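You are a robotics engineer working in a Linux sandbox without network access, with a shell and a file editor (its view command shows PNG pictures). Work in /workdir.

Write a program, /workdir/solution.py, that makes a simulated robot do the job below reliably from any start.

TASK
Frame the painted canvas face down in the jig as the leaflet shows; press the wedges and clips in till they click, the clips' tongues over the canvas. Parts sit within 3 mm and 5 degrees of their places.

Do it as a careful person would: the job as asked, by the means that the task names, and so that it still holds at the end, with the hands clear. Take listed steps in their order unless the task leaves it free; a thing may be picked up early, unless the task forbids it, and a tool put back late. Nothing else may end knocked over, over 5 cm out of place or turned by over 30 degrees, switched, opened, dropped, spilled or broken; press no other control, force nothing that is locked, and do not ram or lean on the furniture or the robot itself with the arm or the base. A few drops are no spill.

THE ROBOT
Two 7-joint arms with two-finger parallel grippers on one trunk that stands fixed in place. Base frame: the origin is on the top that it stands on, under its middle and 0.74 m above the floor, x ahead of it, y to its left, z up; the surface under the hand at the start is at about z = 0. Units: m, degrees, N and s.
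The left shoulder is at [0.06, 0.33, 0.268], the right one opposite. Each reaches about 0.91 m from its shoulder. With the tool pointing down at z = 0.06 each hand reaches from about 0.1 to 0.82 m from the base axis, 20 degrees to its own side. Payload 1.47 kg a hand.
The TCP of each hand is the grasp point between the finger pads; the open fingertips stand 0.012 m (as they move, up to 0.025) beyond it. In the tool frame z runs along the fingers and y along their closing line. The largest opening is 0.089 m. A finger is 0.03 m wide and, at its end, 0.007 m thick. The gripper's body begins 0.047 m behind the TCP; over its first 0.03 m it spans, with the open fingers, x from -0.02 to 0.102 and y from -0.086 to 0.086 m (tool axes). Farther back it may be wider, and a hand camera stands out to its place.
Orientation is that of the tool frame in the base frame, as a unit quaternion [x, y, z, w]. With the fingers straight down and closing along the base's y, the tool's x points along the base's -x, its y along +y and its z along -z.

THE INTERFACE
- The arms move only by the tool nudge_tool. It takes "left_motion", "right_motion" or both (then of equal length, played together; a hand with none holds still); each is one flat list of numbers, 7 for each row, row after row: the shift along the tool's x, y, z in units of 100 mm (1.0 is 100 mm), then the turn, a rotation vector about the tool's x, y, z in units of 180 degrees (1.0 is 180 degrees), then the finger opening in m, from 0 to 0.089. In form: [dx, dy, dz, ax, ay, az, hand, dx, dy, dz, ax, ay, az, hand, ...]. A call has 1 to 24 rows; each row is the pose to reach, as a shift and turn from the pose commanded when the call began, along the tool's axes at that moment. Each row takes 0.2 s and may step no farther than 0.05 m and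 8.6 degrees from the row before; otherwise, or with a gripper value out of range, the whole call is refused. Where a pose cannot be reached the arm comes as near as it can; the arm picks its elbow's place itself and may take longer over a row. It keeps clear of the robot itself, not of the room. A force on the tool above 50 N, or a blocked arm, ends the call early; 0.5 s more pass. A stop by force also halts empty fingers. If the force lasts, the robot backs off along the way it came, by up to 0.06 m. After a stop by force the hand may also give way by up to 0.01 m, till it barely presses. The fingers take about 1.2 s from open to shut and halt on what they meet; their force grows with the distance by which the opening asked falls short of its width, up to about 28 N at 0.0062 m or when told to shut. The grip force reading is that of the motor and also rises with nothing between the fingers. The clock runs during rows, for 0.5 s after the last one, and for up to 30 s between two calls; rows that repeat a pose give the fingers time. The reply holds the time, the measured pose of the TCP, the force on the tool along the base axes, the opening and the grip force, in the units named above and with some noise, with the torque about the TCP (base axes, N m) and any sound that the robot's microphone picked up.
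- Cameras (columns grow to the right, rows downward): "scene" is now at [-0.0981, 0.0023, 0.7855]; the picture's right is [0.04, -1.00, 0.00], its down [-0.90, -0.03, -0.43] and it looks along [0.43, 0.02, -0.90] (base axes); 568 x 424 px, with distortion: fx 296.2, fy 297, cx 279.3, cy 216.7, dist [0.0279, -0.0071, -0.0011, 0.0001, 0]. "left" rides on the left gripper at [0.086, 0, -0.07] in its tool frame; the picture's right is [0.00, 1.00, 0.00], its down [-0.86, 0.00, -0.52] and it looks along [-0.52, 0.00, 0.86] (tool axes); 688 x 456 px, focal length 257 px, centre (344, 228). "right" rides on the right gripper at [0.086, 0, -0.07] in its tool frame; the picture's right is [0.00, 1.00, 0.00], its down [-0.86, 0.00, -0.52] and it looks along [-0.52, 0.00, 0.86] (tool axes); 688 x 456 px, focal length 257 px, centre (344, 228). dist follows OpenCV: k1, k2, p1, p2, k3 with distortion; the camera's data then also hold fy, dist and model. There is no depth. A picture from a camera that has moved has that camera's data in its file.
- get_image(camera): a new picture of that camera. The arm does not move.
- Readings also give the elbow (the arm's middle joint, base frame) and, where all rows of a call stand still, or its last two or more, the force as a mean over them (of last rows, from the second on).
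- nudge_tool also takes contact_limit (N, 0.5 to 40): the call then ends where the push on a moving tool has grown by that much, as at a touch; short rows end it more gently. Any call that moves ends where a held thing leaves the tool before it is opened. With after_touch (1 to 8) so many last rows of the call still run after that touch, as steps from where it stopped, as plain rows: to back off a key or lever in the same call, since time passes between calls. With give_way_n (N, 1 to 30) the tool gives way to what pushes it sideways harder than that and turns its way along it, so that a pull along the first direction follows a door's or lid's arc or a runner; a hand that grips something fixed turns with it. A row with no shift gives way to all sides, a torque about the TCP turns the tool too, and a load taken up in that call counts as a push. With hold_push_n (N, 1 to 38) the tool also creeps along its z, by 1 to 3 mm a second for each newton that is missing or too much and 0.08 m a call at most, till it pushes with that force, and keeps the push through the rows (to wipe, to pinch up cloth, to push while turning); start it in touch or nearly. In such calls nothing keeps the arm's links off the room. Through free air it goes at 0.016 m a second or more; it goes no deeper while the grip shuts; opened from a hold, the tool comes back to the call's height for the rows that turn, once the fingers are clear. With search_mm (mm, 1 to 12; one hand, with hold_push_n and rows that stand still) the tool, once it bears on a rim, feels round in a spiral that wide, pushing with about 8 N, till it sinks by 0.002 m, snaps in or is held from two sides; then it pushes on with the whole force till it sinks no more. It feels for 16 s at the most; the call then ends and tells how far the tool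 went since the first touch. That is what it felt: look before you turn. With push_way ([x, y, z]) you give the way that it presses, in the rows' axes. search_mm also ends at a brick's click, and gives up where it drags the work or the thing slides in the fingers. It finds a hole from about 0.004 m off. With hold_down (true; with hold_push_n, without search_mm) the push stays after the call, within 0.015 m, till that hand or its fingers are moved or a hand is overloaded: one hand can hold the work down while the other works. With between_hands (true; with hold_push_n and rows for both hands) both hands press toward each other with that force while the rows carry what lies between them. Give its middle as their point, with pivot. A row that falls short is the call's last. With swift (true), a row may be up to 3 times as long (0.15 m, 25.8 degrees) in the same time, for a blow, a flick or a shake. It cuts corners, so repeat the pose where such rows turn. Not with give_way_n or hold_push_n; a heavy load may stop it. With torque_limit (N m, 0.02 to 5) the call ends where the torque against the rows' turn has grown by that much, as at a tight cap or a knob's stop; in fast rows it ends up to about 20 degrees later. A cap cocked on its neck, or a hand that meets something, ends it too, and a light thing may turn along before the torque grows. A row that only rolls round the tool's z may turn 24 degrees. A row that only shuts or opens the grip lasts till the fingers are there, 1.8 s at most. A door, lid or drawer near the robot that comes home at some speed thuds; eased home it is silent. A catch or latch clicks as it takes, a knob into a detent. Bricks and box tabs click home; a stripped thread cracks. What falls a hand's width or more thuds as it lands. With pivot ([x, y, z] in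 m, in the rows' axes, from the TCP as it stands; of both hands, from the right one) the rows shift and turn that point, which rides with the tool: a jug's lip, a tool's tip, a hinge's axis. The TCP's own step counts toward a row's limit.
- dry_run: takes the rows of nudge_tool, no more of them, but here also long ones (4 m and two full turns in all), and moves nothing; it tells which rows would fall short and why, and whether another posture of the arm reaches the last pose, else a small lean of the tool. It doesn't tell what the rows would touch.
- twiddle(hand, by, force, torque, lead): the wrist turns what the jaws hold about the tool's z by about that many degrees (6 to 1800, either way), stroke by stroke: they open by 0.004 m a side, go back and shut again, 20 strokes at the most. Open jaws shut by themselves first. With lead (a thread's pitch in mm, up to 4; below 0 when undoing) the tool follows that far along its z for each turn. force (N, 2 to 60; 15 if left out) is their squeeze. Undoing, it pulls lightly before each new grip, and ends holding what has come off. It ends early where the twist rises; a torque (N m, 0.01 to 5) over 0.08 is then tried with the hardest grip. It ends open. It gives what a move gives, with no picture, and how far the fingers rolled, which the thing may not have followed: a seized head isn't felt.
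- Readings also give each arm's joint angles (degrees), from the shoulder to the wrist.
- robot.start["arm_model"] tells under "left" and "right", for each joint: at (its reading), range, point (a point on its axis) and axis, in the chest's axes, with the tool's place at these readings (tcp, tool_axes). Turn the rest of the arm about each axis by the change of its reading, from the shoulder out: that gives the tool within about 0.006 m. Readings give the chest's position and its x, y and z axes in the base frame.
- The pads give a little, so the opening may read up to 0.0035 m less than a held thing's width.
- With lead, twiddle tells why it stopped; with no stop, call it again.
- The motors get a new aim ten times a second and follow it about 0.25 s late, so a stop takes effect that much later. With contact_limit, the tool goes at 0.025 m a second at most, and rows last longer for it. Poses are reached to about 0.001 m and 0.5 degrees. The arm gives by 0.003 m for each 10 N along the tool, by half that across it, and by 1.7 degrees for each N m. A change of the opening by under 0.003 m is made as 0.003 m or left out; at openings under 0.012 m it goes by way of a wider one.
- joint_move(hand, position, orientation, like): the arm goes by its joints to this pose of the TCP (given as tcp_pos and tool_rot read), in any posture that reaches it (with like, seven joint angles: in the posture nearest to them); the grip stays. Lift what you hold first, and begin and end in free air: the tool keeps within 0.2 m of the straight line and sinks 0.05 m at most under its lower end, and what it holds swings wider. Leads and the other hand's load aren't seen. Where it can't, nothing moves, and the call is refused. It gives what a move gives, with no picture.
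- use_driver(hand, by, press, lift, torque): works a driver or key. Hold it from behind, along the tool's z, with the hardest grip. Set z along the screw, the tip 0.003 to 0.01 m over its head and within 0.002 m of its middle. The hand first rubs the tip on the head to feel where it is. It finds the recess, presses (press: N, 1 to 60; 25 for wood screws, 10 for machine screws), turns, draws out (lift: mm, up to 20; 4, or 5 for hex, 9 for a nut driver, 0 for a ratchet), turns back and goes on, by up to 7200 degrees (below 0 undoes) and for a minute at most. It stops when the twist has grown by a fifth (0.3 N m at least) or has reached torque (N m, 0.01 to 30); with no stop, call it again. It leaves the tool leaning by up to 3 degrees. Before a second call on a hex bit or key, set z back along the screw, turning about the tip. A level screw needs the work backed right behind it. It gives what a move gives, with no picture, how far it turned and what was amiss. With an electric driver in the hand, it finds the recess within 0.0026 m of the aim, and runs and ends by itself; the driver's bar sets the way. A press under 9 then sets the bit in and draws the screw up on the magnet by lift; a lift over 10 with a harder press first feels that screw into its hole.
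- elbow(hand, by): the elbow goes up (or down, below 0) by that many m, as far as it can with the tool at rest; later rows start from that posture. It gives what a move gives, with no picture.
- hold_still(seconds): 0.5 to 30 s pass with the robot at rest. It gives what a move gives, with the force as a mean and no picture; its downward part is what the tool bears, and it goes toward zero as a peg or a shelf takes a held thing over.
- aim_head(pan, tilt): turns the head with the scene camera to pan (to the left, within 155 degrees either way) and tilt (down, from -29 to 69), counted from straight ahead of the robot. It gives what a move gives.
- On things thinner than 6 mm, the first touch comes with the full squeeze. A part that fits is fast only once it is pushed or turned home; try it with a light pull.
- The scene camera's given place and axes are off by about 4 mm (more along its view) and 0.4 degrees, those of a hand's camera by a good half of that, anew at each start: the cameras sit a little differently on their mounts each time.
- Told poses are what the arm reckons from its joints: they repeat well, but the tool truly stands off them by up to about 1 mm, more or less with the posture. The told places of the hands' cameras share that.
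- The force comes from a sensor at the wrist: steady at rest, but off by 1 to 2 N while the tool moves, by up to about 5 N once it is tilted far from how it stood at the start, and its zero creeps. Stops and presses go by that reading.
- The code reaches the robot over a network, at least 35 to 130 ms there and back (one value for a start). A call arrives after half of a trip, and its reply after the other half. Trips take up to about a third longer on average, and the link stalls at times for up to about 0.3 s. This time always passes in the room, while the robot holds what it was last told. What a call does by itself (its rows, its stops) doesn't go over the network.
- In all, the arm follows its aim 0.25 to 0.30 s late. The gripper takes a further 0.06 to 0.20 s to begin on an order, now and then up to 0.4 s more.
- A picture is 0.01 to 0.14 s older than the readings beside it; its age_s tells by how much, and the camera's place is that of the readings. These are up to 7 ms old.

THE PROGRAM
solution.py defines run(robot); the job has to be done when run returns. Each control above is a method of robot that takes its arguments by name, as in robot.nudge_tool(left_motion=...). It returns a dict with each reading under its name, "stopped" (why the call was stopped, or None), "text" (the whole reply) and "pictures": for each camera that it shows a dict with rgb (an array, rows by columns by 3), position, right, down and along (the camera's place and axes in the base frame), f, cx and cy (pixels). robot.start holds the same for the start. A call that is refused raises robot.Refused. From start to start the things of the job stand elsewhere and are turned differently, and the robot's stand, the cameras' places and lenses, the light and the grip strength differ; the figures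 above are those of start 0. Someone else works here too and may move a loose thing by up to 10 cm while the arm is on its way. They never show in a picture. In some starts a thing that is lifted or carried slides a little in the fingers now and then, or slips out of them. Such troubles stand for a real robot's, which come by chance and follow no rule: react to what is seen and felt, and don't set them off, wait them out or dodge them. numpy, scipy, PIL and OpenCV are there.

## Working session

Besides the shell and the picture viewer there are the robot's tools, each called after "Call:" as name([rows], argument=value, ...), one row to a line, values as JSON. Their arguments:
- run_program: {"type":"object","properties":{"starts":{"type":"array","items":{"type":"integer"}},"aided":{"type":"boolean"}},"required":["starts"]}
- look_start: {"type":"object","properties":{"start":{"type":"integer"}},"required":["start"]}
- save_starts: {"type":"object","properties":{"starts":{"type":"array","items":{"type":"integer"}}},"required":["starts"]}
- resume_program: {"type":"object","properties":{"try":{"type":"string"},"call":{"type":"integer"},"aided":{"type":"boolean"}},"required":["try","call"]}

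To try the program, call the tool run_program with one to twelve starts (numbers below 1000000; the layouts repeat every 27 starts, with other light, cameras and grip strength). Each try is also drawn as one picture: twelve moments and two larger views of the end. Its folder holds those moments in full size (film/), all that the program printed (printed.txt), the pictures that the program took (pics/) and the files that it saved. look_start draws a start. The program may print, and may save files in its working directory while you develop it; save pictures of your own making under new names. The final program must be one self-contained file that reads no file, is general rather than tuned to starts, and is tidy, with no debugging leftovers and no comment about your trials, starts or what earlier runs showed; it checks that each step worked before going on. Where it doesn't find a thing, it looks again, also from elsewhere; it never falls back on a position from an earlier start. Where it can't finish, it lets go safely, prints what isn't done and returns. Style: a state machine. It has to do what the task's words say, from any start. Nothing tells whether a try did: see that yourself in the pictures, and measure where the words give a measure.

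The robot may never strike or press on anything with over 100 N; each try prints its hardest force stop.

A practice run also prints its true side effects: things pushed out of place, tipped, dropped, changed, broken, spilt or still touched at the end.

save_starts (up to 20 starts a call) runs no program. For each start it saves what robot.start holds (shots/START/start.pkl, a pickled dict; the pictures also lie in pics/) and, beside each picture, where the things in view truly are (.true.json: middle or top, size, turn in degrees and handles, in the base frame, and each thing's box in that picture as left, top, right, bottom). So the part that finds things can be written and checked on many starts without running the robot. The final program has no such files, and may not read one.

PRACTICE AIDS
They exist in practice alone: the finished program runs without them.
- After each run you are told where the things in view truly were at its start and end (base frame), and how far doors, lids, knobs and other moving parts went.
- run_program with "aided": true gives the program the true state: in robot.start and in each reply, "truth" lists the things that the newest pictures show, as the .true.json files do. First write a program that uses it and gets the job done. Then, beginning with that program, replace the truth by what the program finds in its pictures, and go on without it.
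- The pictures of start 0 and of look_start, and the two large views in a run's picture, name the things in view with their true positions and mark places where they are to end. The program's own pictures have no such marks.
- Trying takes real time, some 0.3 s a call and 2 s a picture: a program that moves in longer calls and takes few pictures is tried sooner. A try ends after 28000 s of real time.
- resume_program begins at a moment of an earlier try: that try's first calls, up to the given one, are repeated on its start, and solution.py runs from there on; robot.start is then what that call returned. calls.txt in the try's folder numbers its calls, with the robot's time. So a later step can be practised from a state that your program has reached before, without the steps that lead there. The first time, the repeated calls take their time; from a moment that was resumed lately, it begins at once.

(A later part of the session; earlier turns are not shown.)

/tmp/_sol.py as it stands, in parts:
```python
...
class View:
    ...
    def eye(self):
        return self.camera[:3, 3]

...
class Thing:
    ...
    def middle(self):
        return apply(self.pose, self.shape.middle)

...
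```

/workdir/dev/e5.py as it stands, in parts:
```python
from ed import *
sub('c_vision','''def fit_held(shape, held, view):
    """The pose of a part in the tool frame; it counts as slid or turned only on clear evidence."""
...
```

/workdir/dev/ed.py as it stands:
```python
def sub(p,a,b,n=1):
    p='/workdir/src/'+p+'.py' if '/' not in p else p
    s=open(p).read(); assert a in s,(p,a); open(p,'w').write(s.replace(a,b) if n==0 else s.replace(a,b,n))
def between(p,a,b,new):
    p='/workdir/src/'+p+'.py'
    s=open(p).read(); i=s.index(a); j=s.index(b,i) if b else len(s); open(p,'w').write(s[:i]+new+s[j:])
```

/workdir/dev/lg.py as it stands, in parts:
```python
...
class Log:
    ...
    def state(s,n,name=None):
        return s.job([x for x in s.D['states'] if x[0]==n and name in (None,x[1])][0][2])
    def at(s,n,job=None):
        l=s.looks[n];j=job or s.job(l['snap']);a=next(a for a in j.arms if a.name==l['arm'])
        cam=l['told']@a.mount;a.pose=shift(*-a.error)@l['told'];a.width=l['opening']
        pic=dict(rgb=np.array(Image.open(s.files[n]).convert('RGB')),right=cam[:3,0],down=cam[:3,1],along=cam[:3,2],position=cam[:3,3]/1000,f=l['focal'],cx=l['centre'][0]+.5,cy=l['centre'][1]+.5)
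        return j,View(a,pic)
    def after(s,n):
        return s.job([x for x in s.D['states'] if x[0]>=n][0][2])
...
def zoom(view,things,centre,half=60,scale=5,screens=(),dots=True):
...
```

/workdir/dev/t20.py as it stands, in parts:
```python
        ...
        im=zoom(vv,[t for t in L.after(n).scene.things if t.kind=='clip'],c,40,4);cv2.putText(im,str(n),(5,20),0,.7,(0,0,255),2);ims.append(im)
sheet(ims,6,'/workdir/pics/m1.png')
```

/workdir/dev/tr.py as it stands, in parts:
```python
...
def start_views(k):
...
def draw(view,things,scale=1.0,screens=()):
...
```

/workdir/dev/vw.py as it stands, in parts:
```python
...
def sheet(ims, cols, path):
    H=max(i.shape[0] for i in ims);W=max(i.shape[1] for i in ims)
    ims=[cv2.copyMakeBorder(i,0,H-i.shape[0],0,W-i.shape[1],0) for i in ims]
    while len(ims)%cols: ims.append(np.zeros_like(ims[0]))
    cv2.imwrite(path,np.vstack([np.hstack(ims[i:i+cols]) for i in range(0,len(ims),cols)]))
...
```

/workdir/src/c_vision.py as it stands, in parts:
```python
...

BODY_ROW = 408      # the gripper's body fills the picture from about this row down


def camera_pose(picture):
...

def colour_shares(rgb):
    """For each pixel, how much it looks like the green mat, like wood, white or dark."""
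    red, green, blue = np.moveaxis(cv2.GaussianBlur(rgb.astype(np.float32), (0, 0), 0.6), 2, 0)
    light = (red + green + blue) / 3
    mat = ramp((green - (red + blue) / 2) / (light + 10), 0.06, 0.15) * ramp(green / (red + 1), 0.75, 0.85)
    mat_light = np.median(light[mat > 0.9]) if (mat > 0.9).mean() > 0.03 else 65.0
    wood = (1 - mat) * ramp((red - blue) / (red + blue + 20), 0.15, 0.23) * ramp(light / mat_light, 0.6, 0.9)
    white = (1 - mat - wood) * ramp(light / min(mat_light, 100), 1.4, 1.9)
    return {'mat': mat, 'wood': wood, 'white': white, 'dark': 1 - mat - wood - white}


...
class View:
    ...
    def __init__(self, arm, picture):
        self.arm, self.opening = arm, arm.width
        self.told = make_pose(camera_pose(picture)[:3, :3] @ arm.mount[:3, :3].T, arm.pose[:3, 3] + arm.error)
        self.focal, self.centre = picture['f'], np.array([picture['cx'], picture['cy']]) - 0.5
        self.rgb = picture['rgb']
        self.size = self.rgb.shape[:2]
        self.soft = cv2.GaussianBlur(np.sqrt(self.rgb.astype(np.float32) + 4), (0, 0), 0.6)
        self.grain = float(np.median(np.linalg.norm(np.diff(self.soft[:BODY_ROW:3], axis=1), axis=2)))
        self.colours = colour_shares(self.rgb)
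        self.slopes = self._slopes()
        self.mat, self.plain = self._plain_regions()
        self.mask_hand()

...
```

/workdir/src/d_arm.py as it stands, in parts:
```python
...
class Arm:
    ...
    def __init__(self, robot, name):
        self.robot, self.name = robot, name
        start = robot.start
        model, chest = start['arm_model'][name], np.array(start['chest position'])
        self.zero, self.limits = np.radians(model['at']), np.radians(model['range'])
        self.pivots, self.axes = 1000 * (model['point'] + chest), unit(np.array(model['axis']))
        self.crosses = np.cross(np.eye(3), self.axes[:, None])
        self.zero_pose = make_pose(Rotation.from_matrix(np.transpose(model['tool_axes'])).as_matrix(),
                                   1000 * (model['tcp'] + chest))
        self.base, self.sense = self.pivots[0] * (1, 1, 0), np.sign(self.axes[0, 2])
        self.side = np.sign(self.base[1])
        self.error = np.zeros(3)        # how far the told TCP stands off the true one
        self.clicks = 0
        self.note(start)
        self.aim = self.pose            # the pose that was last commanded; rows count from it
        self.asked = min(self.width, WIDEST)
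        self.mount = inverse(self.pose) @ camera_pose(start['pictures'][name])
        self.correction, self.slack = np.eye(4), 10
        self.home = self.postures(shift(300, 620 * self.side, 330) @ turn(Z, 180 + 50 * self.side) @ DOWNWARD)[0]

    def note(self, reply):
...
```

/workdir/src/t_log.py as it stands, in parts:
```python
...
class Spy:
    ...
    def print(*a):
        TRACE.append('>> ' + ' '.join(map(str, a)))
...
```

Call:
run_program(starts=[1,4,5,9,11,13,15,16], aided=true)

```text
start 1: the program ran to its end; ended at 474 s after 241 calls; force stops 0; side effects: none; picture: runs/024_start1/film.png
truly, at the start (base frame, m): frame molding middle [0.212, 0.088, 0.009], turned 0.0 degrees; frame molding middle [0.409, 0.188, 0.009], turned 179.0 degrees; frame molding middle [0.276, -0.286, 0.009], turned 3.0 degrees; frame molding middle [0.346, -0.353, 0.009], turned 0.0 degrees; painted canvas middle [0.24, -0.494, 0.013], turned -83.0 degrees; corner wedge middle [0.192, 0.263, 0.008], turned 98.0 degrees; canvas clip middle [0.336, 0.426, 0.008], turned 147.0 degrees; corner wedge middle [0.378, 0.133, 0.008], turned -77.0 degrees; canvas clip middle [0.347, 0.252, 0.008], turned 7.0 degrees; corner wedge middle [0.385, 0.06, 0.008], turned -54.0 degrees; canvas clip middle [0.562, 0.207, 0.008], turned 125.0 degrees; corner wedge middle [0.514, 0.249, 0.008], turned 14.0 degrees; canvas clip middle [0.268, 0.259, 0.008], turned 9.0 degrees; clip block middle [0.35, 0.32, 0.007], turned -90.0 degrees; framing leaflet middle [0.618, -0.095, 0.133], turned -90.0 degrees
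truly, at the end (base frame, m): frame molding middle [0.305, -0.189, 0.021], turned 0.0 degrees; frame molding middle [0.305, -0.011, 0.021], turned 180.0 degrees; frame molding middle [0.217, -0.1, 0.021], turned -90.0 degrees; frame molding middle [0.394, -0.1, 0.021], turned 90.0 degrees; painted canvas middle [0.24, -0.494, 0.013], turned -83.0 degrees; corner wedge middle [0.166, 0.338, 0.008], turned 94.0 degrees; canvas clip middle [0.336, 0.426, 0.008], turned 147.0 degrees; corner wedge middle [0.394, -0.011, 0.027], turned -90.0 degrees; canvas clip middle [0.347, 0.252, 0.008], turned 7.0 degrees; corner wedge middle [0.217, -0.189, 0.027], turned -90.0 degrees; canvas clip middle [0.562, 0.207, 0.008], turned 125.0 degrees; canvas clip middle [0.268, 0.259, 0.008], turned 9.0 degrees; felt pad middle [0.24, -0.494, 0.002], turned -83.0 degrees; clip block middle [0.35, 0.32, 0.007], turned -90.0 degrees
Trouble: the right arm refused a move: it found no way there; nothing moved
Trouble: the wedge is not in the fingers
calls 241 looks 53 cpu 96 troubles 2

start 4: the program ran to its end; ended at 417 s after 250 calls; force stops 0; side effects: none; picture: runs/024_start4/film.png
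truly, at the start (base frame, m): frame molding middle [0.355, 0.099, 0.009], turned -180.0 degrees; frame molding middle [0.208, 0.182, 0.009], turned -178.0 degrees; frame molding middle [0.269, -0.292, 0.009], turned -5.0 degrees; frame molding middle [0.342, -0.358, 0.009], turned -1.0 degrees; painted canvas middle [0.424, -0.512, 0.013], turned -92.0 degrees; corner wedge middle [0.126, 0.263, 0.008], turned 2.0 degrees; canvas clip middle [0.163, 0.073, 0.008], turned 65.0 degrees; corner wedge middle [0.469, -0.032, 0.008], turned 143.0 degrees; canvas clip middle [0.356, 0.175, 0.008], turned -59.0 degrees; corner wedge middle [0.085, 0.035, 0.008], turned -30.0 degrees; canvas clip middle [0.514, 0.181, 0.008], turned -27.0 degrees; corner wedge middle [0.412, 0.45, 0.008], turned 107.0 degrees; canvas clip middle [0.419, 0.196, 0.008], turned 65.0 degrees; clip block middle [0.35, 0.32, 0.007], turned -90.0 degrees; framing leaflet middle [0.607, -0.069, 0.133], turned -92.0 degrees
truly, at the end (base frame, m): frame molding middle [0.305, -0.012, 0.021], turned -180.0 degrees; frame molding middle [0.394, -0.1, 0.021], turned 90.0 degrees; frame molding middle [0.217, -0.101, 0.021], turned -90.0 degrees; frame molding middle [0.306, -0.189, 0.021], turned 0.0 degrees; painted canvas middle [0.424, -0.512, 0.013], turned -92.0 degrees; corner wedge middle [0.126, 0.263, 0.008], turned 2.0 degrees; canvas clip middle [0.163, 0.073, 0.008], turned 65.0 degrees; corner wedge middle [0.217, -0.19, 0.027], turned 90.0 degrees; canvas clip middle [0.356, 0.175, 0.008], turned -59.0 degrees; corner wedge middle [0.216, -0.012, 0.027], turned 1.0 degrees; canvas clip middle [0.514, 0.181, 0.008], turned -27.0 degrees; corner wedge middle [0.394, -0.011, 0.027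], turned 90.0 degrees; canvas clip middle [0.419, 0.196, 0.008], turned 65.0 degrees; felt pad middle [0.424, -0.512, 0.002], turned -92.0 degrees; blue watercolor pan middle [0.335, 0.908, 0.008], turned -84.0 degrees; clip block middle [0.35, 0.32, 0.007], turned -90.0 degrees
Trouble: the left arm refused a move: it found no way there; nothing moved
Trouble: the left arm refused a move: it found no way there; nothing moved
calls 250 looks 47 cpu 39 troubles 2

start 5: the program ran to its end; ended at 860 s after 495 calls; force stops 0; side effects: none; picture: runs/024_start5/film.png
truly, at the start (base frame, m): frame molding middle [0.328, 0.068, 0.009], turned 167.0 degrees; frame molding middle [0.326, 0.146, 0.009], turned -179.0 degrees; frame molding middle [0.326, -0.285, 0.009], turned 4.0 degrees; frame molding middle [0.292, -0.351, 0.009], turned 3.0 degrees; painted canvas middle [0.232, -0.545, 0.013], turned -58.0 degrees; corner wedge middle [0.228, 0.2, 0.008], turned -21.0 degrees; canvas clip middle [0.468, 0.006, 0.008], turned -41.0 degrees; corner wedge middle [0.166, 0.184, 0.008], turned -26.0 degrees; canvas clip middle [0.207, 0.292, 0.008], turned -22.0 degrees; canvas clip middle [0.485, 0.364, 0.008], turned -3.0 degrees; corner wedge middle [0.207, 0.38, 0.008], turned 171.0 degrees; canvas clip middle [0.471, 0.187, 0.008], turned -109.0 degrees; framing leaflet middle [0.608, -0.119, 0.133], turned -92.0 degrees; clip block middle [0.35, 0.32, 0.007], turned -90.0 degrees
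truly, at the end (base frame, m): frame molding middle [0.306, -0.012, 0.021], turned -180.0 degrees; frame molding middle [0.394, -0.101, 0.021], turned 90.0 degrees; frame molding middle [0.306, -0.189, 0.021], turned 0.0 degrees; frame molding middle [0.217, -0.101, 0.021], turned -90.0 degrees; painted canvas middle [0.306, -0.1, 0.028], turned 0.0 degrees; corner wedge middle [0.394, -0.012, 0.027], turned -90.0 degrees; canvas clip middle [0.468, 0.006, 0.008], turned -41.0 degrees; corner wedge middle [0.217, -0.012, 0.027], turned 0.0 degrees; canvas clip middle [0.306, -0.019, 0.031], turned -179.0 degrees; corner wedge middle [0.217, -0.19, 0.027], turned 89.0 degrees; canvas clip middle [0.387, -0.101, 0.031], turned 90.0 degrees; canvas clip middle [0.224, -0.101, 0.031], turned -90.0 degrees; felt pad middle [0.233, -0.546, 0.002], turned -58.0 degrees; clip block middle [0.351, 0.319, 0.007], turned -90.0 degrees
Trouble: the left arm refused a move: it found no way there; nothing moved
calls 495 looks 109 cpu 101 troubles 1

start 9: the program ran to its end; ended at 840 s after 490 calls; force stops 0; side effects: none; picture: runs/024_start9/film.png
truly, at the start (base frame, m): frame molding middle [0.315, 0.085, 0.009], turned -180.0 degrees; frame molding middle [0.297, 0.191, 0.009], turned -172.0 degrees; frame molding middle [0.333, -0.278, 0.009], turned -8.0 degrees; frame molding middle [0.476, -0.371, 0.009], turned -173.0 degrees; painted canvas middle [0.302, -0.531, 0.013], turned -102.0 degrees; corner wedge middle [0.217, 0.273, 0.008], turned -59.0 degrees; canvas clip middle [0.09, 0.067, 0.008], turned 15.0 degrees; corner wedge middle [0.065, -0.063, 0.008], turned -34.0 degrees; canvas clip middle [0.289, 0.403, 0.008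], turned -166.0 degrees; corner wedge middle [0.284, 0.259, 0.008], turned 106.0 degrees; canvas clip middle [0.082, 0.182, 0.008], turned -142.0 degrees; corner wedge middle [0.437, 0.03, 0.008], turned -52.0 degrees; canvas clip middle [0.461, 0.232, 0.008], turned -20.0 degrees; framing leaflet middle [0.59, -0.043, 0.133], turned -97.0 degrees; clip block middle [0.35, 0.32, 0.007], turned -90.0 degrees
truly, at the end (base frame, m): frame molding middle [0.306, -0.012, 0.021], turned -180.0 degrees; frame molding middle [0.394, -0.1, 0.021], turned 90.0 degrees; frame molding middle [0.306, -0.189, 0.021], turned 0.0 degrees; frame molding middle [0.217, -0.101, 0.021], turned -90.0 degrees; painted canvas middle [0.306, -0.1, 0.028], turned -90.0 degrees; corner wedge middle [0.217, -0.012, 0.027], turned 1.0 degrees; canvas clip middle [0.306, -0.018, 0.031], turned -180.0 degrees; corner wedge middle [0.217, -0.19, 0.027], turned -90.0 degrees; canvas clip middle [0.387, -0.1, 0.031], turned 90.0 degrees; corner wedge middle [0.394, -0.011, 0.027], turned 89.0 degrees; canvas clip middle [0.082, 0.182, 0.008], turned -142.0 degrees; corner wedge middle [0.395, -0.189, 0.027], turned 0.0 degrees; canvas clip middle [0.224, -0.101, 0.031], turned -90.0 degrees; felt pad middle [0.303, -0.531, 0.002], turned -102.0 degrees; clip block middle [0.346, 0.316, 0.007], turned -90.0 degrees
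Trouble: the left arm refused a move: it found no way there; nothing moved
Trouble: the right arm refused a move: it found no way there; nothing moved
calls 490 looks 96 cpu 79 troubles 2

start 11: the program ran to its end; ended at 483 s after 271 calls; force stops 0; side effects: none; picture: runs/024_start11/film.png
truly, at the start (base frame, m): frame molding middle [0.29, 0.06, 0.009], turned -180.0 degrees; frame molding middle [0.408, 0.135, 0.009], turned -1.0 degrees; frame molding middle [0.302, -0.289, 0.009], turned 177.0 degrees; frame molding middle [0.331, -0.37, 0.009], turned 5.0 degrees; painted canvas middle [0.358, -0.524, 0.013], turned -81.0 degrees; corner wedge middle [0.363, 0.2, 0.008], turned 74.0 degrees; canvas clip middle [0.459, 0.039, 0.008], turned 117.0 degrees; corner wedge middle [0.373, 0.253, 0.008], turned 16.0 degrees; canvas clip middle [0.107, 0.199, 0.008], turned -42.0 degrees; corner wedge middle [0.105, 0.043, 0.008], turned 179.0 degrees; canvas clip middle [0.581, 0.148, 0.008], turned -79.0 degrees; corner wedge middle [0.594, 0.219, 0.008], turned -103.0 degrees; canvas clip middle [0.268, 0.231, 0.008], turned 31.0 degrees; clip block middle [0.35, 0.32, 0.007], turned -90.0 degrees; framing leaflet middle [0.602, -0.132, 0.133], turned -94.0 degrees; felt pad middle [0.358, -0.524, 0.002], turned -81.0 degrees
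truly, at the end (base frame, m): frame molding middle [0.306, -0.012, 0.021], turned -180.0 degrees; frame molding middle [0.305, -0.189, 0.021], turned 0.0 degrees; frame molding middle [0.217, -0.1, 0.021], turned -90.0 degrees; frame molding middle [0.394, -0.101, 0.021], turned 90.0 degrees; painted canvas middle [0.358, -0.524, 0.013], turned -81.0 degrees; corner wedge middle [0.394, -0.012, 0.027], turned 90.0 degrees; canvas clip middle [0.459, 0.039, 0.008], turned 117.0 degrees; corner wedge middle [0.217, -0.012, 0.027], turned -1.0 degrees; canvas clip middle [0.107, 0.199, 0.008], turned -42.0 degrees; corner wedge middle [0.216, -0.189, 0.027], turned -90.0 degrees; canvas clip middle [0.581, 0.148, 0.008], turned -79.0 degrees; corner wedge middle [0.394, -0.189, 0.027], turned 179.0 degrees; canvas clip middle [0.268, 0.231, 0.008], turned 31.0 degrees; felt pad middle [0.358, -0.524, 0.002], turned -81.0 degrees; clip block middle [0.35, 0.32, 0.007], turned -90.0 degrees
Trouble: the right arm refused a move: it found no way there; nothing moved
calls 271 looks 61 cpu 43 troubles 1

start 13: the program ran to its end; ended at 1125 s after 629 calls; force stops 0; side effects: none; picture: runs/024_start13/film.png
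truly, at the start (base frame, m): frame molding middle [0.312, 0.277, 0.009], turned 173.0 degrees; frame molding middle [0.289, 0.367, 0.009], turned 178.0 degrees; frame molding middle [0.305, -0.097, 0.009], turned 12.0 degrees; frame molding middle [0.449, -0.177, 0.009], turned 179.0 degrees; painted canvas middle [0.28, -0.344, 0.013], turned -101.0 degrees; canvas clip middle [0.261, 0.429, 0.008], turned 167.0 degrees; corner wedge middle [0.311, 0.572, 0.008], turned -113.0 degrees; canvas clip middle [0.328, 0.456, 0.008], turned 100.0 degrees; corner wedge middle [0.487, 0.406, 0.008], turned 64.0 degrees; corner wedge middle [0.448, 0.594, 0.008], turned 13.0 degrees; canvas clip middle [0.403, 0.453, 0.008], turned 90.0 degrees; framing leaflet middle [0.571, 0.135, 0.133], turned -92.0 degrees; clip block middle [0.35, 0.52, 0.007], turned -90.0 degrees
truly, at the end (base frame, m): frame molding middle [0.306, 0.188, 0.021], turned -180.0 degrees; frame molding middle [0.394, 0.099, 0.021], turned 90.0 degrees; frame molding middle [0.306, 0.011, 0.021], turned 0.0 degrees; frame molding middle [0.217, 0.1, 0.021], turned -90.0 degrees; painted canvas middle [0.305, 0.1, 0.028], turned -90.0 degrees; corner wedge middle [0.217, 0.188, 0.027], turned 178.0 degrees; canvas clip middle [0.306, 0.181, 0.031], turned -180.0 degrees; corner wedge middle [0.217, 0.011, 0.027], turned 90.0 degrees; canvas clip middle [0.387, 0.099, 0.031], turned 90.0 degrees; corner wedge middle [0.395, 0.011, 0.027], turned 0.0 degrees; canvas clip middle [0.224, 0.1, 0.031], turned -90.0 degrees; corner wedge middle [0.394, 0.188, 0.027], turned -90.0 degrees; canvas clip middle [0.306, 0.018, 0.031], turned 0.0 degrees; clip block middle [0.356, 0.521, 0.007], turned -90.0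 degrees; felt pad middle [0.28, -0.344, 0.002], turned -101.0 degrees
Trouble: the fingers met something above the wedge
Trouble: the clip is not in the fingers
calls 629 looks 126 cpu 115 troubles 2

start 15: the program ran to its end; ended at 80 s after 51 calls; force stops 0; side effects: none; picture: runs/024_start15/film.png
truly, at the start (base frame, m): frame molding middle [0.268, -0.01, 0.009], turned 178.0 degrees; frame molding middle [0.322, 0.074, 0.009], turned -175.0 degrees; frame molding middle [0.357, -0.371, 0.009], turned 7.0 degrees; frame molding middle [0.273, -0.472, 0.009], turned -16.0 degrees; painted canvas middle [0.289, -0.653, 0.013], turned -82.0 degrees; corner wedge middle [0.081, 0.101, 0.008], turned 107.0 degrees; corner wedge middle [0.4, 0.314, 0.008], turned -156.0 degrees; canvas clip middle [0.284, -0.049, 0.008], turned 7.0 degrees; corner wedge middle [0.204, 0.191, 0.008], turned -7.0 degrees; canvas clip middle [0.09, 0.163, 0.008], turned -97.0 degrees; corner wedge middle [0.444, -0.005, 0.008], turned 76.0 degrees; canvas clip middle [0.162, 0.059, 0.008], turned 53.0 degrees; framing leaflet middle [0.6, -0.195, 0.133], turned -93.0 degrees; clip block middle [0.35, 0.22, 0.007], turned -90.0 degrees; felt pad middle [0.289, -0.653, 0.002], turned -82.0 degrees
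truly, at the end (base frame, m): frame molding middle [0.268, -0.01, 0.009], turned 178.0 degrees; frame molding middle [0.322, 0.074, 0.009], turned -175.0 degrees; frame molding middle [0.357, -0.371, 0.009], turned 7.0 degrees; frame molding middle [0.273, -0.472, 0.009], turned -16.0 degrees; painted canvas middle [0.289, -0.653, 0.013], turned -82.0 degrees; corner wedge middle [0.081, 0.101, 0.008], turned 107.0 degrees; corner wedge middle [0.4, 0.314, 0.008], turned -156.0 degrees; canvas clip middle [0.284, -0.049, 0.008], turned 7.0 degrees; corner wedge middle [0.204, 0.191, 0.008], turned -7.0 degrees; canvas clip middle [0.09, 0.163, 0.008], turned -97.0 degrees; corner wedge middle [0.444, -0.005, 0.008], turned 76.0 degrees; canvas clip middle [0.162, 0.059, 0.008], turned 53.0 degrees; felt pad middle [0.289, -0.653, 0.002], turned -82.0 degrees; blue watercolor pan middle [0.335, 0.808, 0.008], turned -84.0 degrees; brush rest middle [0.415, 0.85, 0.007], turned -90.0 degrees
Not done: 4 of 4 moulding, 4 of 4 wedge, 1 of 1 canvas, 4 of 4 clip
calls 51 looks 16 cpu 4 troubles 0

start 16: the program ran to its end; ended at 825 s after 435 calls; force stops 0; side effects: none; picture: runs/024_start16/film.png
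truly, at the start (base frame, m): frame molding middle [0.311, 0.369, 0.009], turned 176.0 degrees; frame molding middle [0.253, 0.44, 0.009], turned -1.0 degrees; frame molding middle [0.206, 0.041, 0.009], turned -9.0 degrees; frame molding middle [0.307, -0.055, 0.009], turned -2.0 degrees; painted canvas middle [0.338, -0.202, 0.013], turned -107.0 degrees; corner wedge middle [0.452, 0.729, 0.008], turned -129.0 degrees; canvas clip middle [0.374, 0.695, 0.008], turned -83.0 degrees; corner wedge middle [0.589, 0.642, 0.008], turned -124.0 degrees; canvas clip middle [0.109, 0.503, 0.008], turned 135.0 degrees; corner wedge middle [0.313, 0.5, 0.008], turned 79.0 degrees; canvas clip middle [0.419, 0.438, 0.008], turned 13.0 degrees; corner wedge middle [0.254, 0.516, 0.008], turned -179.0 degrees; canvas clip middle [0.405, 0.497, 0.008], turned 98.0 degrees; framing leaflet middle [0.609, 0.195, 0.133], turned -89.0 degrees; felt pad middle [0.338, -0.202, 0.002], turned -107.0 degrees; clip block middle [0.35, 0.62, 0.007], turned -90.0 degrees
truly, at the end (base frame, m): frame molding middle [0.394, 0.2, 0.021], turned 90.0 degrees; frame molding middle [0.217, 0.2, 0.021], turned -90.0 degrees; frame molding middle [0.306, 0.289, 0.021], turned 180.0 degrees; frame molding middle [0.306, 0.112, 0.021], turned 0.0 degrees; painted canvas middle [0.305, 0.2, 0.028], turned -90.0 degrees; corner wedge middle [0.395, 0.111, 0.027], turned 180.0 degrees; canvas clip middle [0.306, 0.118, 0.031], turned 0.0 degrees; corner wedge middle [0.217, 0.111, 0.027], turned 90.0 degrees; canvas clip middle [0.306, 0.282, 0.031], turned 180.0 degrees; corner wedge middle [0.394, 0.289, 0.027], turned 90.0 degrees; canvas clip middle [0.224, 0.2, 0.031], turned -90.0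 degrees; corner wedge middle [0.217, 0.289, 0.027], turned -180.0 degrees; canvas clip middle [0.387, 0.2, 0.031], turned 90.0 degrees; clip block middle [0.35, 0.616, 0.007], turned -89.0 degrees
Trouble: the fingers met something above the moulding
calls 435 looks 73 cpu 75 troubles 1
```

```bash
cd /workdir/dev; cat > ts.sh <<'E'
#!/bin/bash
# very compact log: approaches, troubles, odd numbers
python3 - "$@" <<'P'
import sys,glob,re
for r in sys.argv[1:]:
  for f in sorted(glob.glob('/workdir/runs/%s/trace.txt'%r)):
    out=[];ns=0
    for l in open(f):
        l=l.strip()
        if l.startswith('== search'): ns+=1;continue
        m=re.match(r"== approach @(\d+) cpu\d+ (\w+) \[ *(-?\d+)\. +(-?\d+)\..*?\]->(.*) (\w+) w(\d+) cost(.*)",l)
        if m or 'Trouble' in l or 'Not done' in l or 'Error' in l:
            if ns: out.append(' S%d'%ns);ns=0
        if m:
            t=m[5];t=t[2:4]+t[-2] if t[0]=='(' else 'mat'
            out.append(' |%s %s(%s,%s)>%s %s%s c%s'%(m[1],m[2][:2],m[3],m[4],t,m[6][0],m[7] if m[2] in('clip','wedge') else '',m[8]))
        elif l.startswith('>> gap'):
            g=l.split(')')[1].split()
            if int(g[0]): out.append(' t'+g[0])
        elif l.startswith('>> feel'):
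            if abs(float(l.split()[2]))>1.8: out.append(' f'+l.split()[2])
        elif l.startswith('>> put False'): out.append(' PUT?')
        elif l.startswith(('>> 32','>> 38')): out.append(' N'+l[3:5])
        elif 'Trouble' in l or 'Not done' in l or 'Error' in l: out.append(' !'+l.replace('>> Trouble: the ','')[:45])
        elif 'heard' in l and 'snap' not in l: out.append(' h:'+l.split('heard')[1][3:25])
    print(f.split('/')[3],''.join(out),'S%d'%ns if ns else '')
P
E
chmod +x ts.sh; ./ts.sh '024*'
```

```text
024_start1  |47 mo(410,186)>mo2 l c0.1 |65 mo(346,-354)>mo1 r c0.3 |84 mo(212,87)>mo0 l c0.3 |103 mo(276,-286)>mo3 l c0.8 |121 we(379,133)>we1 l12 c0.9 t1 |149 we(386,60)>we3 l12 c0.9 |171 we(515,249)>we0 l12 c1.0 |193 we(193,261)>we2 l22 c9.1 S13 !right arm refused a move: it found no way the S1 |227 we(192,262)>we2 l22 c9.2 !wedge is not in the fingers S1
024_start11  |47 mo(290,60)>mo2 r c0.0 |50 mo(234,87)>mo2 r c0.0 |53 mo(223,92)>mo2 r c0.0 |70 mo(408,133)>mo0 l c0.1 |89 mo(302,-289)>mo3 l c0.2 |106 mo(331,-371)>mo1 r c0.4 |125 we(594,215)>we1 l12 c0.9 |129 we(363,199)>we1 r12 c0.9 |152 we(595,218)>we0 l12 c1.0 |176 we(373,252)>we2 l12 c1.0 |197 we(106,43)>we3 l12 c2.8 |200 we(105,42)>we3 l22 c6.1 S16 !right arm refused a move: it found no way the S6
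024_start13  |46 mo(304,-95)>mo0 l c0.0 |66 mo(313,277)>mo2 r c0.1 |86 mo(449,-176)>mo3 r c0.1 |105 mo(288,368)>mo1 l c1.8 |124 we(486,407)>we0 l12 c1.0 |147 we(449,594)>we1 l12 c1.0 t1 t2 t3 |183 we(313,572)>we3 l12 c1.1 t1 |212 we(103,452)>we2 l22 c11.5 !fingers met something above the wedge |220 we(101,452)>mat l12 c9.8 |236 we(120,-40)>we2 r12 c1.0 |260 ca(279,-343)>ca0 l c0.2 |279 cl(327,456)>bl0 l36 c4.3 |297 cl(263,520)>cl1 l16 c0.3 t1 |327 cl(260,429)>bl0 l36 c4.4 |345 cl(263,520)>cl0 l16 c0.4 !clip is not in the fingers |357 cl(403,453)>bl0 l36 c4.7 |375 cl(264,521)>cl0 l16 c0.4 t1 t2 t3 |412 cl(329,469)>mat l16 c7.5 PUT? |427 cl(75,516)>mat l36 c11.3 |444 cl(302,-100)>bl0 l16 c4.1 |462 cl(274,531)>cl2 l16 c0.6 |485 cl(400,-100)>bl0 l36 c4.6 S1 |490 cl(400,-100)>bl0 l36 c4.6 S1 |495 cl(400,-100)>bl0 l36 c4.6 S1 |500 cl(399,-100)>bl0 l36 c4.6 S1 |505 cl(400,-100)>bl0 l36 c4.6 S1 |510 cl(400,-100)>bl0 l36 c4.6 S1 |515 cl(400,-100)>bl0 l36 c4.6 S1 |520 cl(399,-100)>bl0 l36 c4.6 S1 |525 cl(400,-100)>bl0 l36 c4.6 S1 |530 cl(400,-100)>bl0 l36 c4.6 S1 |535 cl(400,-100)>bl0 l36 c4.6 S1 |540 cl(400,-100)>bl0 l36 c4.6 S1 |545 cl(400,-100)>bl0 l36 c4.6 S1 |550 cl(400,-100)>bl0 l36 c4.6 S1 |555 cl(400,-99)>bl0 l36 c4.6 S1 |560 cl(400,-100)>bl0 l36 c4.6 S1 |565 cl(400,-100)>bl0 l36 c4.6 S1 |570 cl(399,-100)>bl0 l36 c4.6 S1 |575 cl(400,-100)>bl0 l36 c4.6 S1 |580 cl(400,-100)>bl0 l36 c4.6 S1 |585 cl(398,-100)>bl0 l36 c4.6 |603 cl(268,521)>cl3 l16 c0.6 
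024_start15  !>> Not done: 4 of 4 moulding, 4 of 4 wedge, 1 
024_start16  |46 mo(205,41)>mo0 l c0.0 !fingers met something above the moulding |56 mo(307,-55)>mo0 l c0.1 |73 mo(311,369)>mo1 l c1.1 |90 mo(252,440)>mo3 l c1.9 |107 mo(259,5)>mo2 r c0.4 |126 we(311,498)>we1 l12 c1.0 |149 we(452,727)>we0 l12 c1.0 |171 we(588,643)>we3 l12 c1.4 |194 we(254,516)>we2 l22 c6.0 |215 ca(337,-201)>ca0 r c0.1 t1 |235 cl(404,496)>bl0 l36 c4.0 |255 cl(265,616)>cl1 l16 c0.2 |278 cl(375,695)>bl0 l36 c4.0 |296 cl(275,630)>cl0 l16 c0.3 f-2.0 t1 t2 t3 |332 cl(106,503)>bl0 l36 c8.3 |351 cl(274,627)>cl2 l16 c1.1 |374 cl(420,436)>mat l36 c9.3 |389 cl(440,-0)>bl0 l36 c5.2 |407 cl(266,622)>cl3 l16 c1.3 
024_start4  |47 mo(356,98)>mo2 l c0.0 |65 mo(206,181)>mo1 r c0.1 t1 |91 mo(343,-358)>mo0 r c0.4 |108 mo(268,-292)>mo3 l c0.7 |128 we(468,-32)>we3 l12 c0.9 |150 we(412,449)>we1 l12 c1.0 t1 |179 we(126,262)>we2 l22 c10.0 !left arm refused a move: it found no way ther |187 we(85,36)>mat r12 c7.7 S1 |194 we(85,36)>mat r12 c7.8 |208 we(299,80)>we2 l12 c0.9 S1 |236 we(125,261)>we0 l22 c10.5 !left arm refused a move: it found no way ther S1
024_start5  |47 mo(327,68)>mo2 r c0.0 |64 mo(327,-285)>mo0 l c0.1 |84 mo(325,147)>mo1 r c0.1 t1 |110 mo(291,-351)>mo3 r c2.1 |127 we(229,199)>we1 r12 c0.9 |148 we(167,184)>we0 l22 c4.9 !left arm refused a move: it found no way ther |158 we(96,11)>we3 l22 c5.6 |179 we(206,379)>we0 l22 c6.7 |202 we(166,184)>we2 r22 c4.3 |223 ca(232,-544)>ca0 r c0.2 |239 cl(469,6)>bl0 r36 c4.9 |242 cl(471,186)>bl0 l36 c5.5 |262 cl(281,325)>cl3 l16 c1.5 |284 cl(486,363)>bl0 l36 c5.7 |302 cl(269,329)>cl1 r16 c1.0 |326 cl(206,292)>mat l36 c12.1 |345 cl(300,100)>bl1 r36 c4.2 |364 cl(334,319)>cl2 l16 c0.5 S10 |408 cl(467,6)>bl0 r36 c4.8 S1 |413 cl(469,6)>bl0 r36 c4.8 S1 |418 cl(468,7)>bl0 r36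 c4.8 S1 |423 cl(467,7)>bl0 r36 c4.8 S1 |428 cl(468,6)>bl0 r36 c4.8 S1 |433 cl(469,7)>bl0 r36 c4.8 S1 |438 cl(468,6)>bl0 r36 c4.8 S1 |443 cl(468,6)>bl0 r36 c4.8 S1 |448 cl(467,5)>bl0 r36 c4.8 S1 |453 cl(457,6)>mat r36 c8.7 |457 cl(468,6)>bl0 r36 c4.8 S1 |462 cl(467,6)>bl0 r36 c4.8 S1 |467 cl(469,7)>bl0 r36 c4.8 S1 |472 cl(468,6)>bl0 r36 c4.8 S2 |479 cl(468,6)>bl0 r36 c4.8 S1 |484 cl(469,5)>bl0 r36 c4.8 S1 |489 cl(467,5)>bl0 r36 c4.8 S1
024_start9  |47 mo(315,86)>mo2 l c0.0 |66 mo(334,-277)>mo0 l c0.1 t1 |89 mo(297,190)>mo1 r c0.1 t1 t2 |120 mo(475,-370)>mo3 r c0.4 |139 we(285,260)>we1 r12 c1.0 |160 we(436,31)>we2 r22 c3.2 |163 we(218,274)>we3 l22 c7.5 !left arm refused a move: it found no way ther |173 we(216,273)>we2 l22 c8.9 |195 we(66,-63)>mat r12 c8.0 |212 we(300,80)>we3 l12 c1.0 S1 |238 we(437,31)>we0 r22 c3.3 |263 ca(303,-530)>ca0 r c0.2 t1 |282 cl(461,232)>bl0 r36 c4.9 |285 cl(288,403)>bl0 l36 c5.4 |306 cl(266,328)>cl1 r16 c1.0 |330 cl(90,67)>mat r36 c10.9 |344 cl(301,100)>bl1 r36 c4.2 |361 cl(333,320)>cl2 l16 c0.5 |385 cl(463,235)>bl0 r36 c4.9 S1 |393 cl(462,233)>bl0 r36 c4.9 S1 |398 cl(462,233)>bl0 r36 c4.9 S1 |403 cl(461,233)>bl0 r36 c4.9 S1 |408 cl(462,232)>bl0 r36 c4.9 |426 cl(277,323)>cl3 l16 c1.5 S13 !right arm refused a move: it found no way the S6
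```

```bash
cd /workdir/dev; cat > t21.py <<'E'
from lg import *
np.set_printoptions(precision=2,suppress=True,linewidth=170)
L=Log(sys.argv[1]);ims=[]
for n in map(int,sys.argv[2:]) if len(sys.argv)>2 else list(L.looks)[:6]:
    j,v=L.at(n);k=L.after(n)
    im=draw(v,k.scene.things,0.9);cv2.putText(im,str(n),(5,20),0,.7,(0,0,255),2);ims.append(im)
print([(t.kind,t.middle.round(),round(t.score,2)) for t in k.scene.things])
sheet(ims,3,'/workdir/pics/m1.png')
E
python3 t21.py 024_start15
```

```text
[('leaflet', array([ 577., -194.,  132.]), np.float64(0.87))]
```

View /workdir/pics/m1.png

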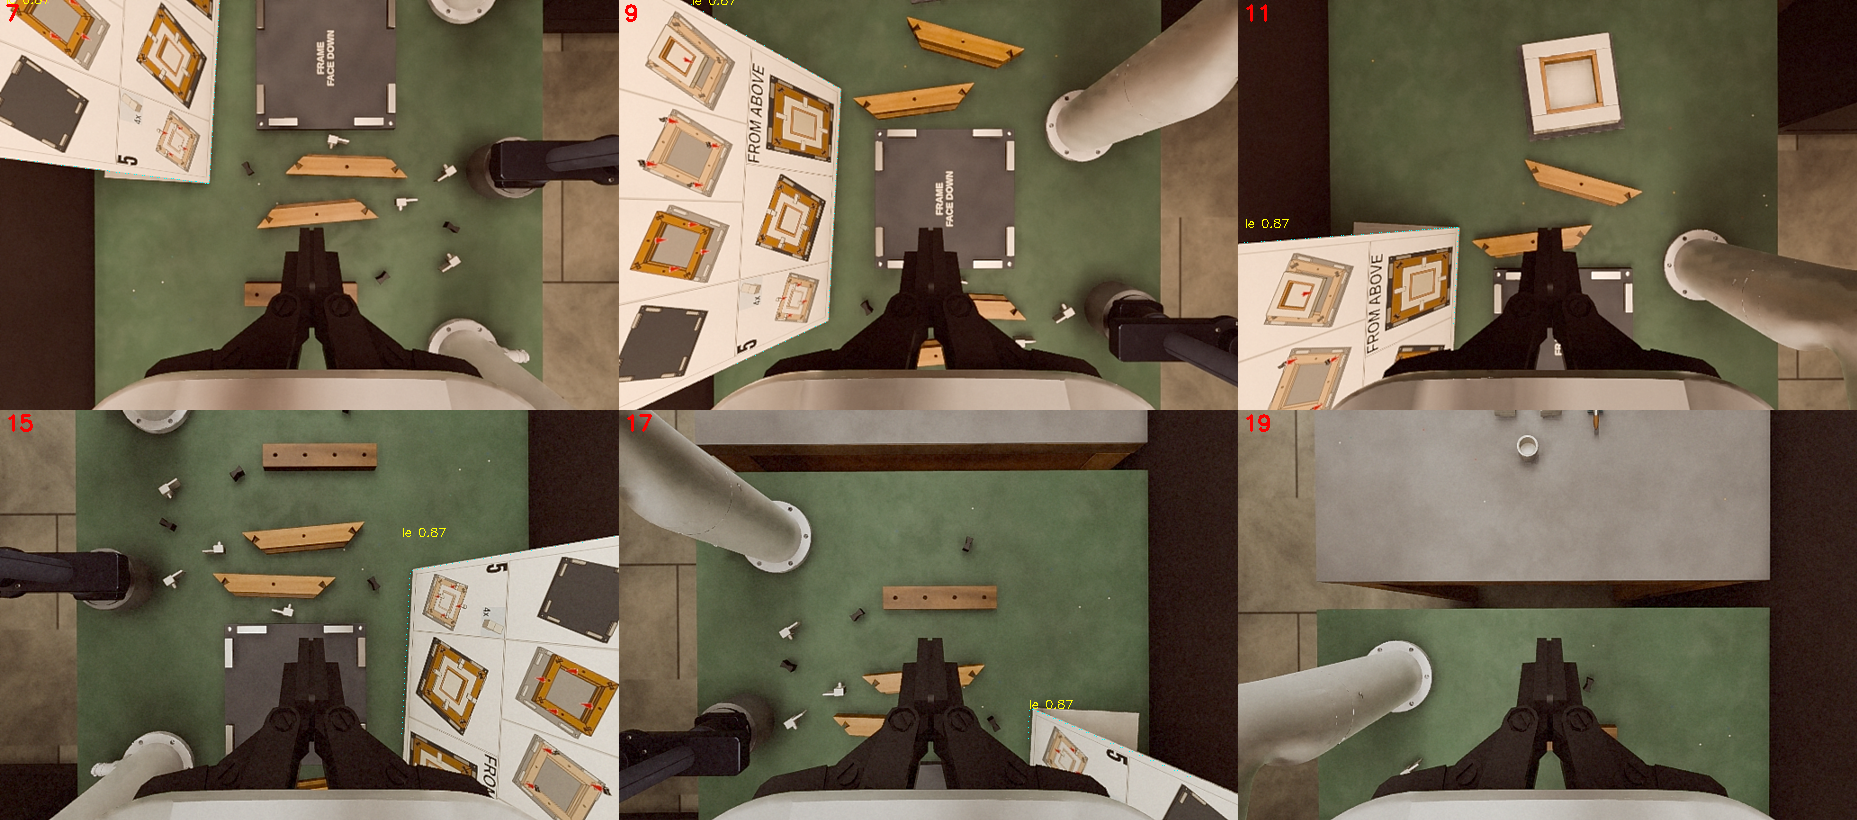

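```bash
cd /workdir/dev; cat > t22.py <<'E'
from lg import *
np.set_printoptions(precision=2,suppress=True,linewidth=170)
L=Log('024_start15')
j,v=L.at(9)
print('jig px',v.rgb[170:200,310:340].reshape(-1,3).mean(0),{k:round(float(c[170:200,310:340].mean()),2) for k,c in v.colours.items()},'mat',v.rgb[180:260,480:520].reshape(-1,3).mean(0))
def mode(rgb):
    s=cv2.resize(rgb[:400].astype(np.float32),None,fx=.25,fy=.25,interpolation=cv2.INTER_AREA).reshape(-1,3)+2
    g=(s[:,1]>1.08*np.sqrt(s[:,0]*s[:,2]))&(s[:,1]>0.95*s[:,0])&(s[:,1]>30)&(s[:,1]>1.05*s[:,2])
    return g.mean(),np.median(s[g],0) if g.any() else np.ones(3)
for k in range(27):
    vs,T=start_views(k);o=''
    for v in vs:
        sh,m=mode(v.rgb);b=np.median(v.rgb[425:450,250:440].reshape(-1,3),0)
        o+=' | %.2f mat %s %3d body %s %3d'%(sh,(m/m[1])[::2],m[1],(b/b[1])[::2],b[1])
    print(k,o)
E
python3 t22.py
```

```text
jig px [72.37 55.87 47.03] {'mat': 0.0, 'wood': 0.4, 'white': 0.0, 'dark': 0.6} mat [64.86 65.62 38.43]
0  | 0.29 mat [0.85 0.68]  82 body [1.09 0.85] 111 | 0.36 mat [0.91 0.64]  49 body [1.15 0.68]  55
1  | 0.37 mat [0.87 0.7 ]  82 body [1.1  0.81] 100 | 0.43 mat [0.87 0.7 ]  60 body [1.1  0.83]  89
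2  | 0.33 mat [0.91 0.6 ]  81 body [1.81 0.69]  16 | 0.42 mat [0.94 0.56]  52 body [1.19 0.71]  77
3  | 0.42 mat [0.78 0.72]  96 body [1.5  0.85]  20 | 0.38 mat [0.82 0.71]  82 body [1.03 0.9 ] 136
4  | 0.44 mat [0.88 0.65]  79 body [1.08 0.71]  73 | 0.41 mat [0.89 0.63]  61 body [1.14 0.76]  98
5  | 0.40 mat [0.87 0.72] 116 body [1.6  0.84]  25 | 0.40 mat [0.87 0.67]  60 body [1.11 0.85] 107
6  | 0.35 mat [0.94 0.63]  77 body [1.18 0.72]  87 | 0.31 mat [0.98 0.59]  41 body [1.23 0.76]  71
7  | 0.39 mat [0.89 0.68]  93 body [1.81 0.75]  16 | 0.46 mat [0.87 0.67]  72 body [1.14 0.8 ]  93
8  | 0.37 mat [0.92 0.61]  66 body [1.13 0.72]  78 | 0.41 mat [0.93 0.62]  67 body [1.2  0.75]  91
9  | 0.36 mat [0.9  0.63]  73 body [1.55 0.7 ]  20 | 0.40 mat [0.88 0.64]  70 body [1.1  0.81]  98
10  | 0.31 mat [0.82 0.72] 106 body [1.01 0.95] 170 | 0.35 mat [0.87 0.71]  69 body [1.07 0.91] 121
11  | 0.41 mat [0.83 0.74]  82 body [1.04 0.92] 140 | 0.35 mat [0.88 0.71]  51 body [1.07 0.89] 105
12  | 0.33 mat [0.88 0.62]  90 body [1.06 0.86] 154 | 0.33 mat [0.97 0.61]  52 body [1.09 0.89] 208
13  | 0.31 mat [0.89 0.66] 104 body [1.09 0.88] 162 | 0.36 mat [0.92 0.61]  60 body [1.11 0.83] 112
14  | 0.42 mat [0.87 0.59]  56 body [2.5  0.67]   6 | 0.28 mat [0.9  0.58]  56 body [1.19 0.71]  58
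15  | 0.36 mat [0.89 0.65]  71 body [1.11 0.85] 111 | 0.32 mat [0.99 0.59]  60 body [1.26 0.76]  97
16  | 0.40 mat [0.84 0.72]  79 body [1.28 0.77]  43 | 0.37 mat [0.82 0.74]  68 body [0.99 0.95] 174
17  | 0.40 mat [0.83 0.68] 105 body [1.57 0.76]  21 | 0.46 mat [0.84 0.65]  75 body [1.08 0.8 ]  93
18  | 0.40 mat [0.88 0.69] 102 body [1.06 0.93] 162 | 0.39 mat [0.92 0.64]  72 body [1.07 0.93] 191
19  | 0.29 mat [0.89 0.64] 107 body [1.11 0.72] 100 | 0.26 mat [0.96 0.61]  54 body [1.32 0.61]  41
20  | 0.41 mat [0.84 0.64]  77 body [1.79 0.79]  14 | 0.33 mat [0.88 0.59]  52 body [1.11 0.84] 117
21  | 0.34 mat [0.87 0.69]  85 body [1.12 0.89] 130 | 0.38 mat [0.89 0.67]  64 body [1.27 0.79]  67
22  | 0.42 mat [0.91 0.61]  66 body [2.1 0.7]  10 | 0.38 mat [0.92 0.6 ]  60 body [1.16 0.74] 100
23  | 0.38 mat [0.86 0.66]  92 body [1.72 0.78]  18 | 0.34 mat [0.92 0.63]  58 body [1.17 0.73]  83
24  | 0.32 mat [0.93 0.65]  88 body [1.17 0.71]  58 | 0.35 mat [0.96 0.59]  50 body [1.2  0.73]  82
25  | 0.28 mat [0.87 0.6 ]  79 body [1.17 0.77]  83 | 0.38 mat [0.88 0.62]  90 body [1.07 0.86] 170
26  | 0.36 mat [0.84 0.7 ]  95 body [1.63 0.79]  19 | 0.20 mat [0.86 0.69]  55 body [1.09 0.87]  93
```

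```bash
cd /workdir/dev; python3 - <<'E'
from ed import *
sub('c_vision','''def colour_shares(rgb):
    """For each pixel, how much it looks like the green mat, like wood, white or dark."""
    red, green, blue = np.moveaxis(cv2.GaussianBlur(rgb.astype(np.float32), (0, 0), 0.6), 2, 0)
''','''def white_balance(rgb):
    """The gains that take a camera's colour cast out, judged by the lighter half of the green mat."""
    pixels = cv2.blur(rgb.astype(np.float32), (5, 5))[::4, ::4].reshape(-1, 3) + 1
    red, green, blue = pixels.T
    mat = pixels[(green > 1.12 * np.sqrt(red * blue)) & (green > 0.93 * red) & (green > 25)]
    if len(mat) < 0.03 * len(pixels):
        return np.ones(3, np.float32)
    colour = np.median(mat[mat[:, 1] >= np.median(mat[:, 1])], axis=0)
    return (MAT_COLOUR * colour[1] / colour).astype(np.float32)


def colour_shares(rgb):
    """For each pixel, how much it looks like the green mat, like wood, white or dark."""
    red, green, blue = np.moveaxis(cv2.GaussianBlur(rgb, (0, 0), 0.6), 2, 0)
''')
sub('c_vision',"colour_shares(self.rgb)","colour_shares(self.rgb * arm.gains)")
sub('c_vision',"from about this row down\n","from about this row down\nMAT_COLOUR = np.array([0.82, 1.0, 0.71])\n")
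sub('d_arm',"        self.correction, self.slack = np.eye(4), 10\n","        self.correction, self.slack = np.eye(4), 10\n        self.gains = white_balance(start['pictures'][name]['rgb'])\n")
E
cat > t22.py <<'E'
from lg import *
np.set_printoptions(precision=2,suppress=True,linewidth=170)
print(' '.join(str(v.arm.gains[::2]) for k in range(0,27,2) for v in start_views(k)[0]))
ims=[]
for r,ns in (('024_start13',(485,490)),('024_start5',(408,)),('024_start9',(393,))):
  L=Log(r)
  for n0 in ns:
    c=L.state(n0,'approach').move.thing.middle
    for n in [n for n in L.looks if n>n0][:2]:
        j,v=L.at(n);k=L.after(n)
        im=zoom(v,[t for t in k.scene.things if t.kind=='clip'],c,70,3.3);cv2.putText(im,str(n),(5,20),0,.7,(0,0,255),2);ims.append(im[:460,:460])
        print(n,L.looks[n]['state'],[(t.middle,round(t.score,2),t.pose[2,:3],round(t.seen_from)) for t in k.scene.things if t.kind=='clip' and t.loose and np.linalg.norm(t.middle-c)<40])
sheet(ims,4,'/workdir/pics/m1.png')
E
python3 t22.py
```

```text
[0.97 1.02] [0.93 1.09] [0.91 1.14] [0.88 1.25] [0.92 1.06] [0.94 1.1 ] [0.88 1.1 ] [0.86 1.18] [0.9  1.12] [0.87 1.09] [0.99 0.96] [0.95 0.99] [0.93 1.11] [0.86 1.15] [0.95 1.17] [0.92 1.22] [1.   0.96] [1.02 0.95] [0.93 1.  ] [0.89 1.08] [0.97 1.08] [0.9  1.15] [0.92 1.14] [0.9  1.12] [0.89 1.08] [0.87 1.18] [0.98 1.  ] [0.96 1.01]
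488 approach []
490 search [(array([ 399.71, -100.11,    8.  ]), np.float64(0.84), array([ 0., -1., -0.]), 222)]
493 approach []
495 search [(array([399.79, -99.79,   8.  ]), np.float64(0.85), array([ 0., -1., -0.]), 223)]
411 approach []
413 search [(array([468.66,   6.18,   8.  ]), np.float64(0.81), array([ 0., -1., -0.]), 224)]
396 approach []
398 search [(array([461.57, 233.06,   8.  ]), np.float64(0.71), array([ 0., -1., -0.]), 228)]
```

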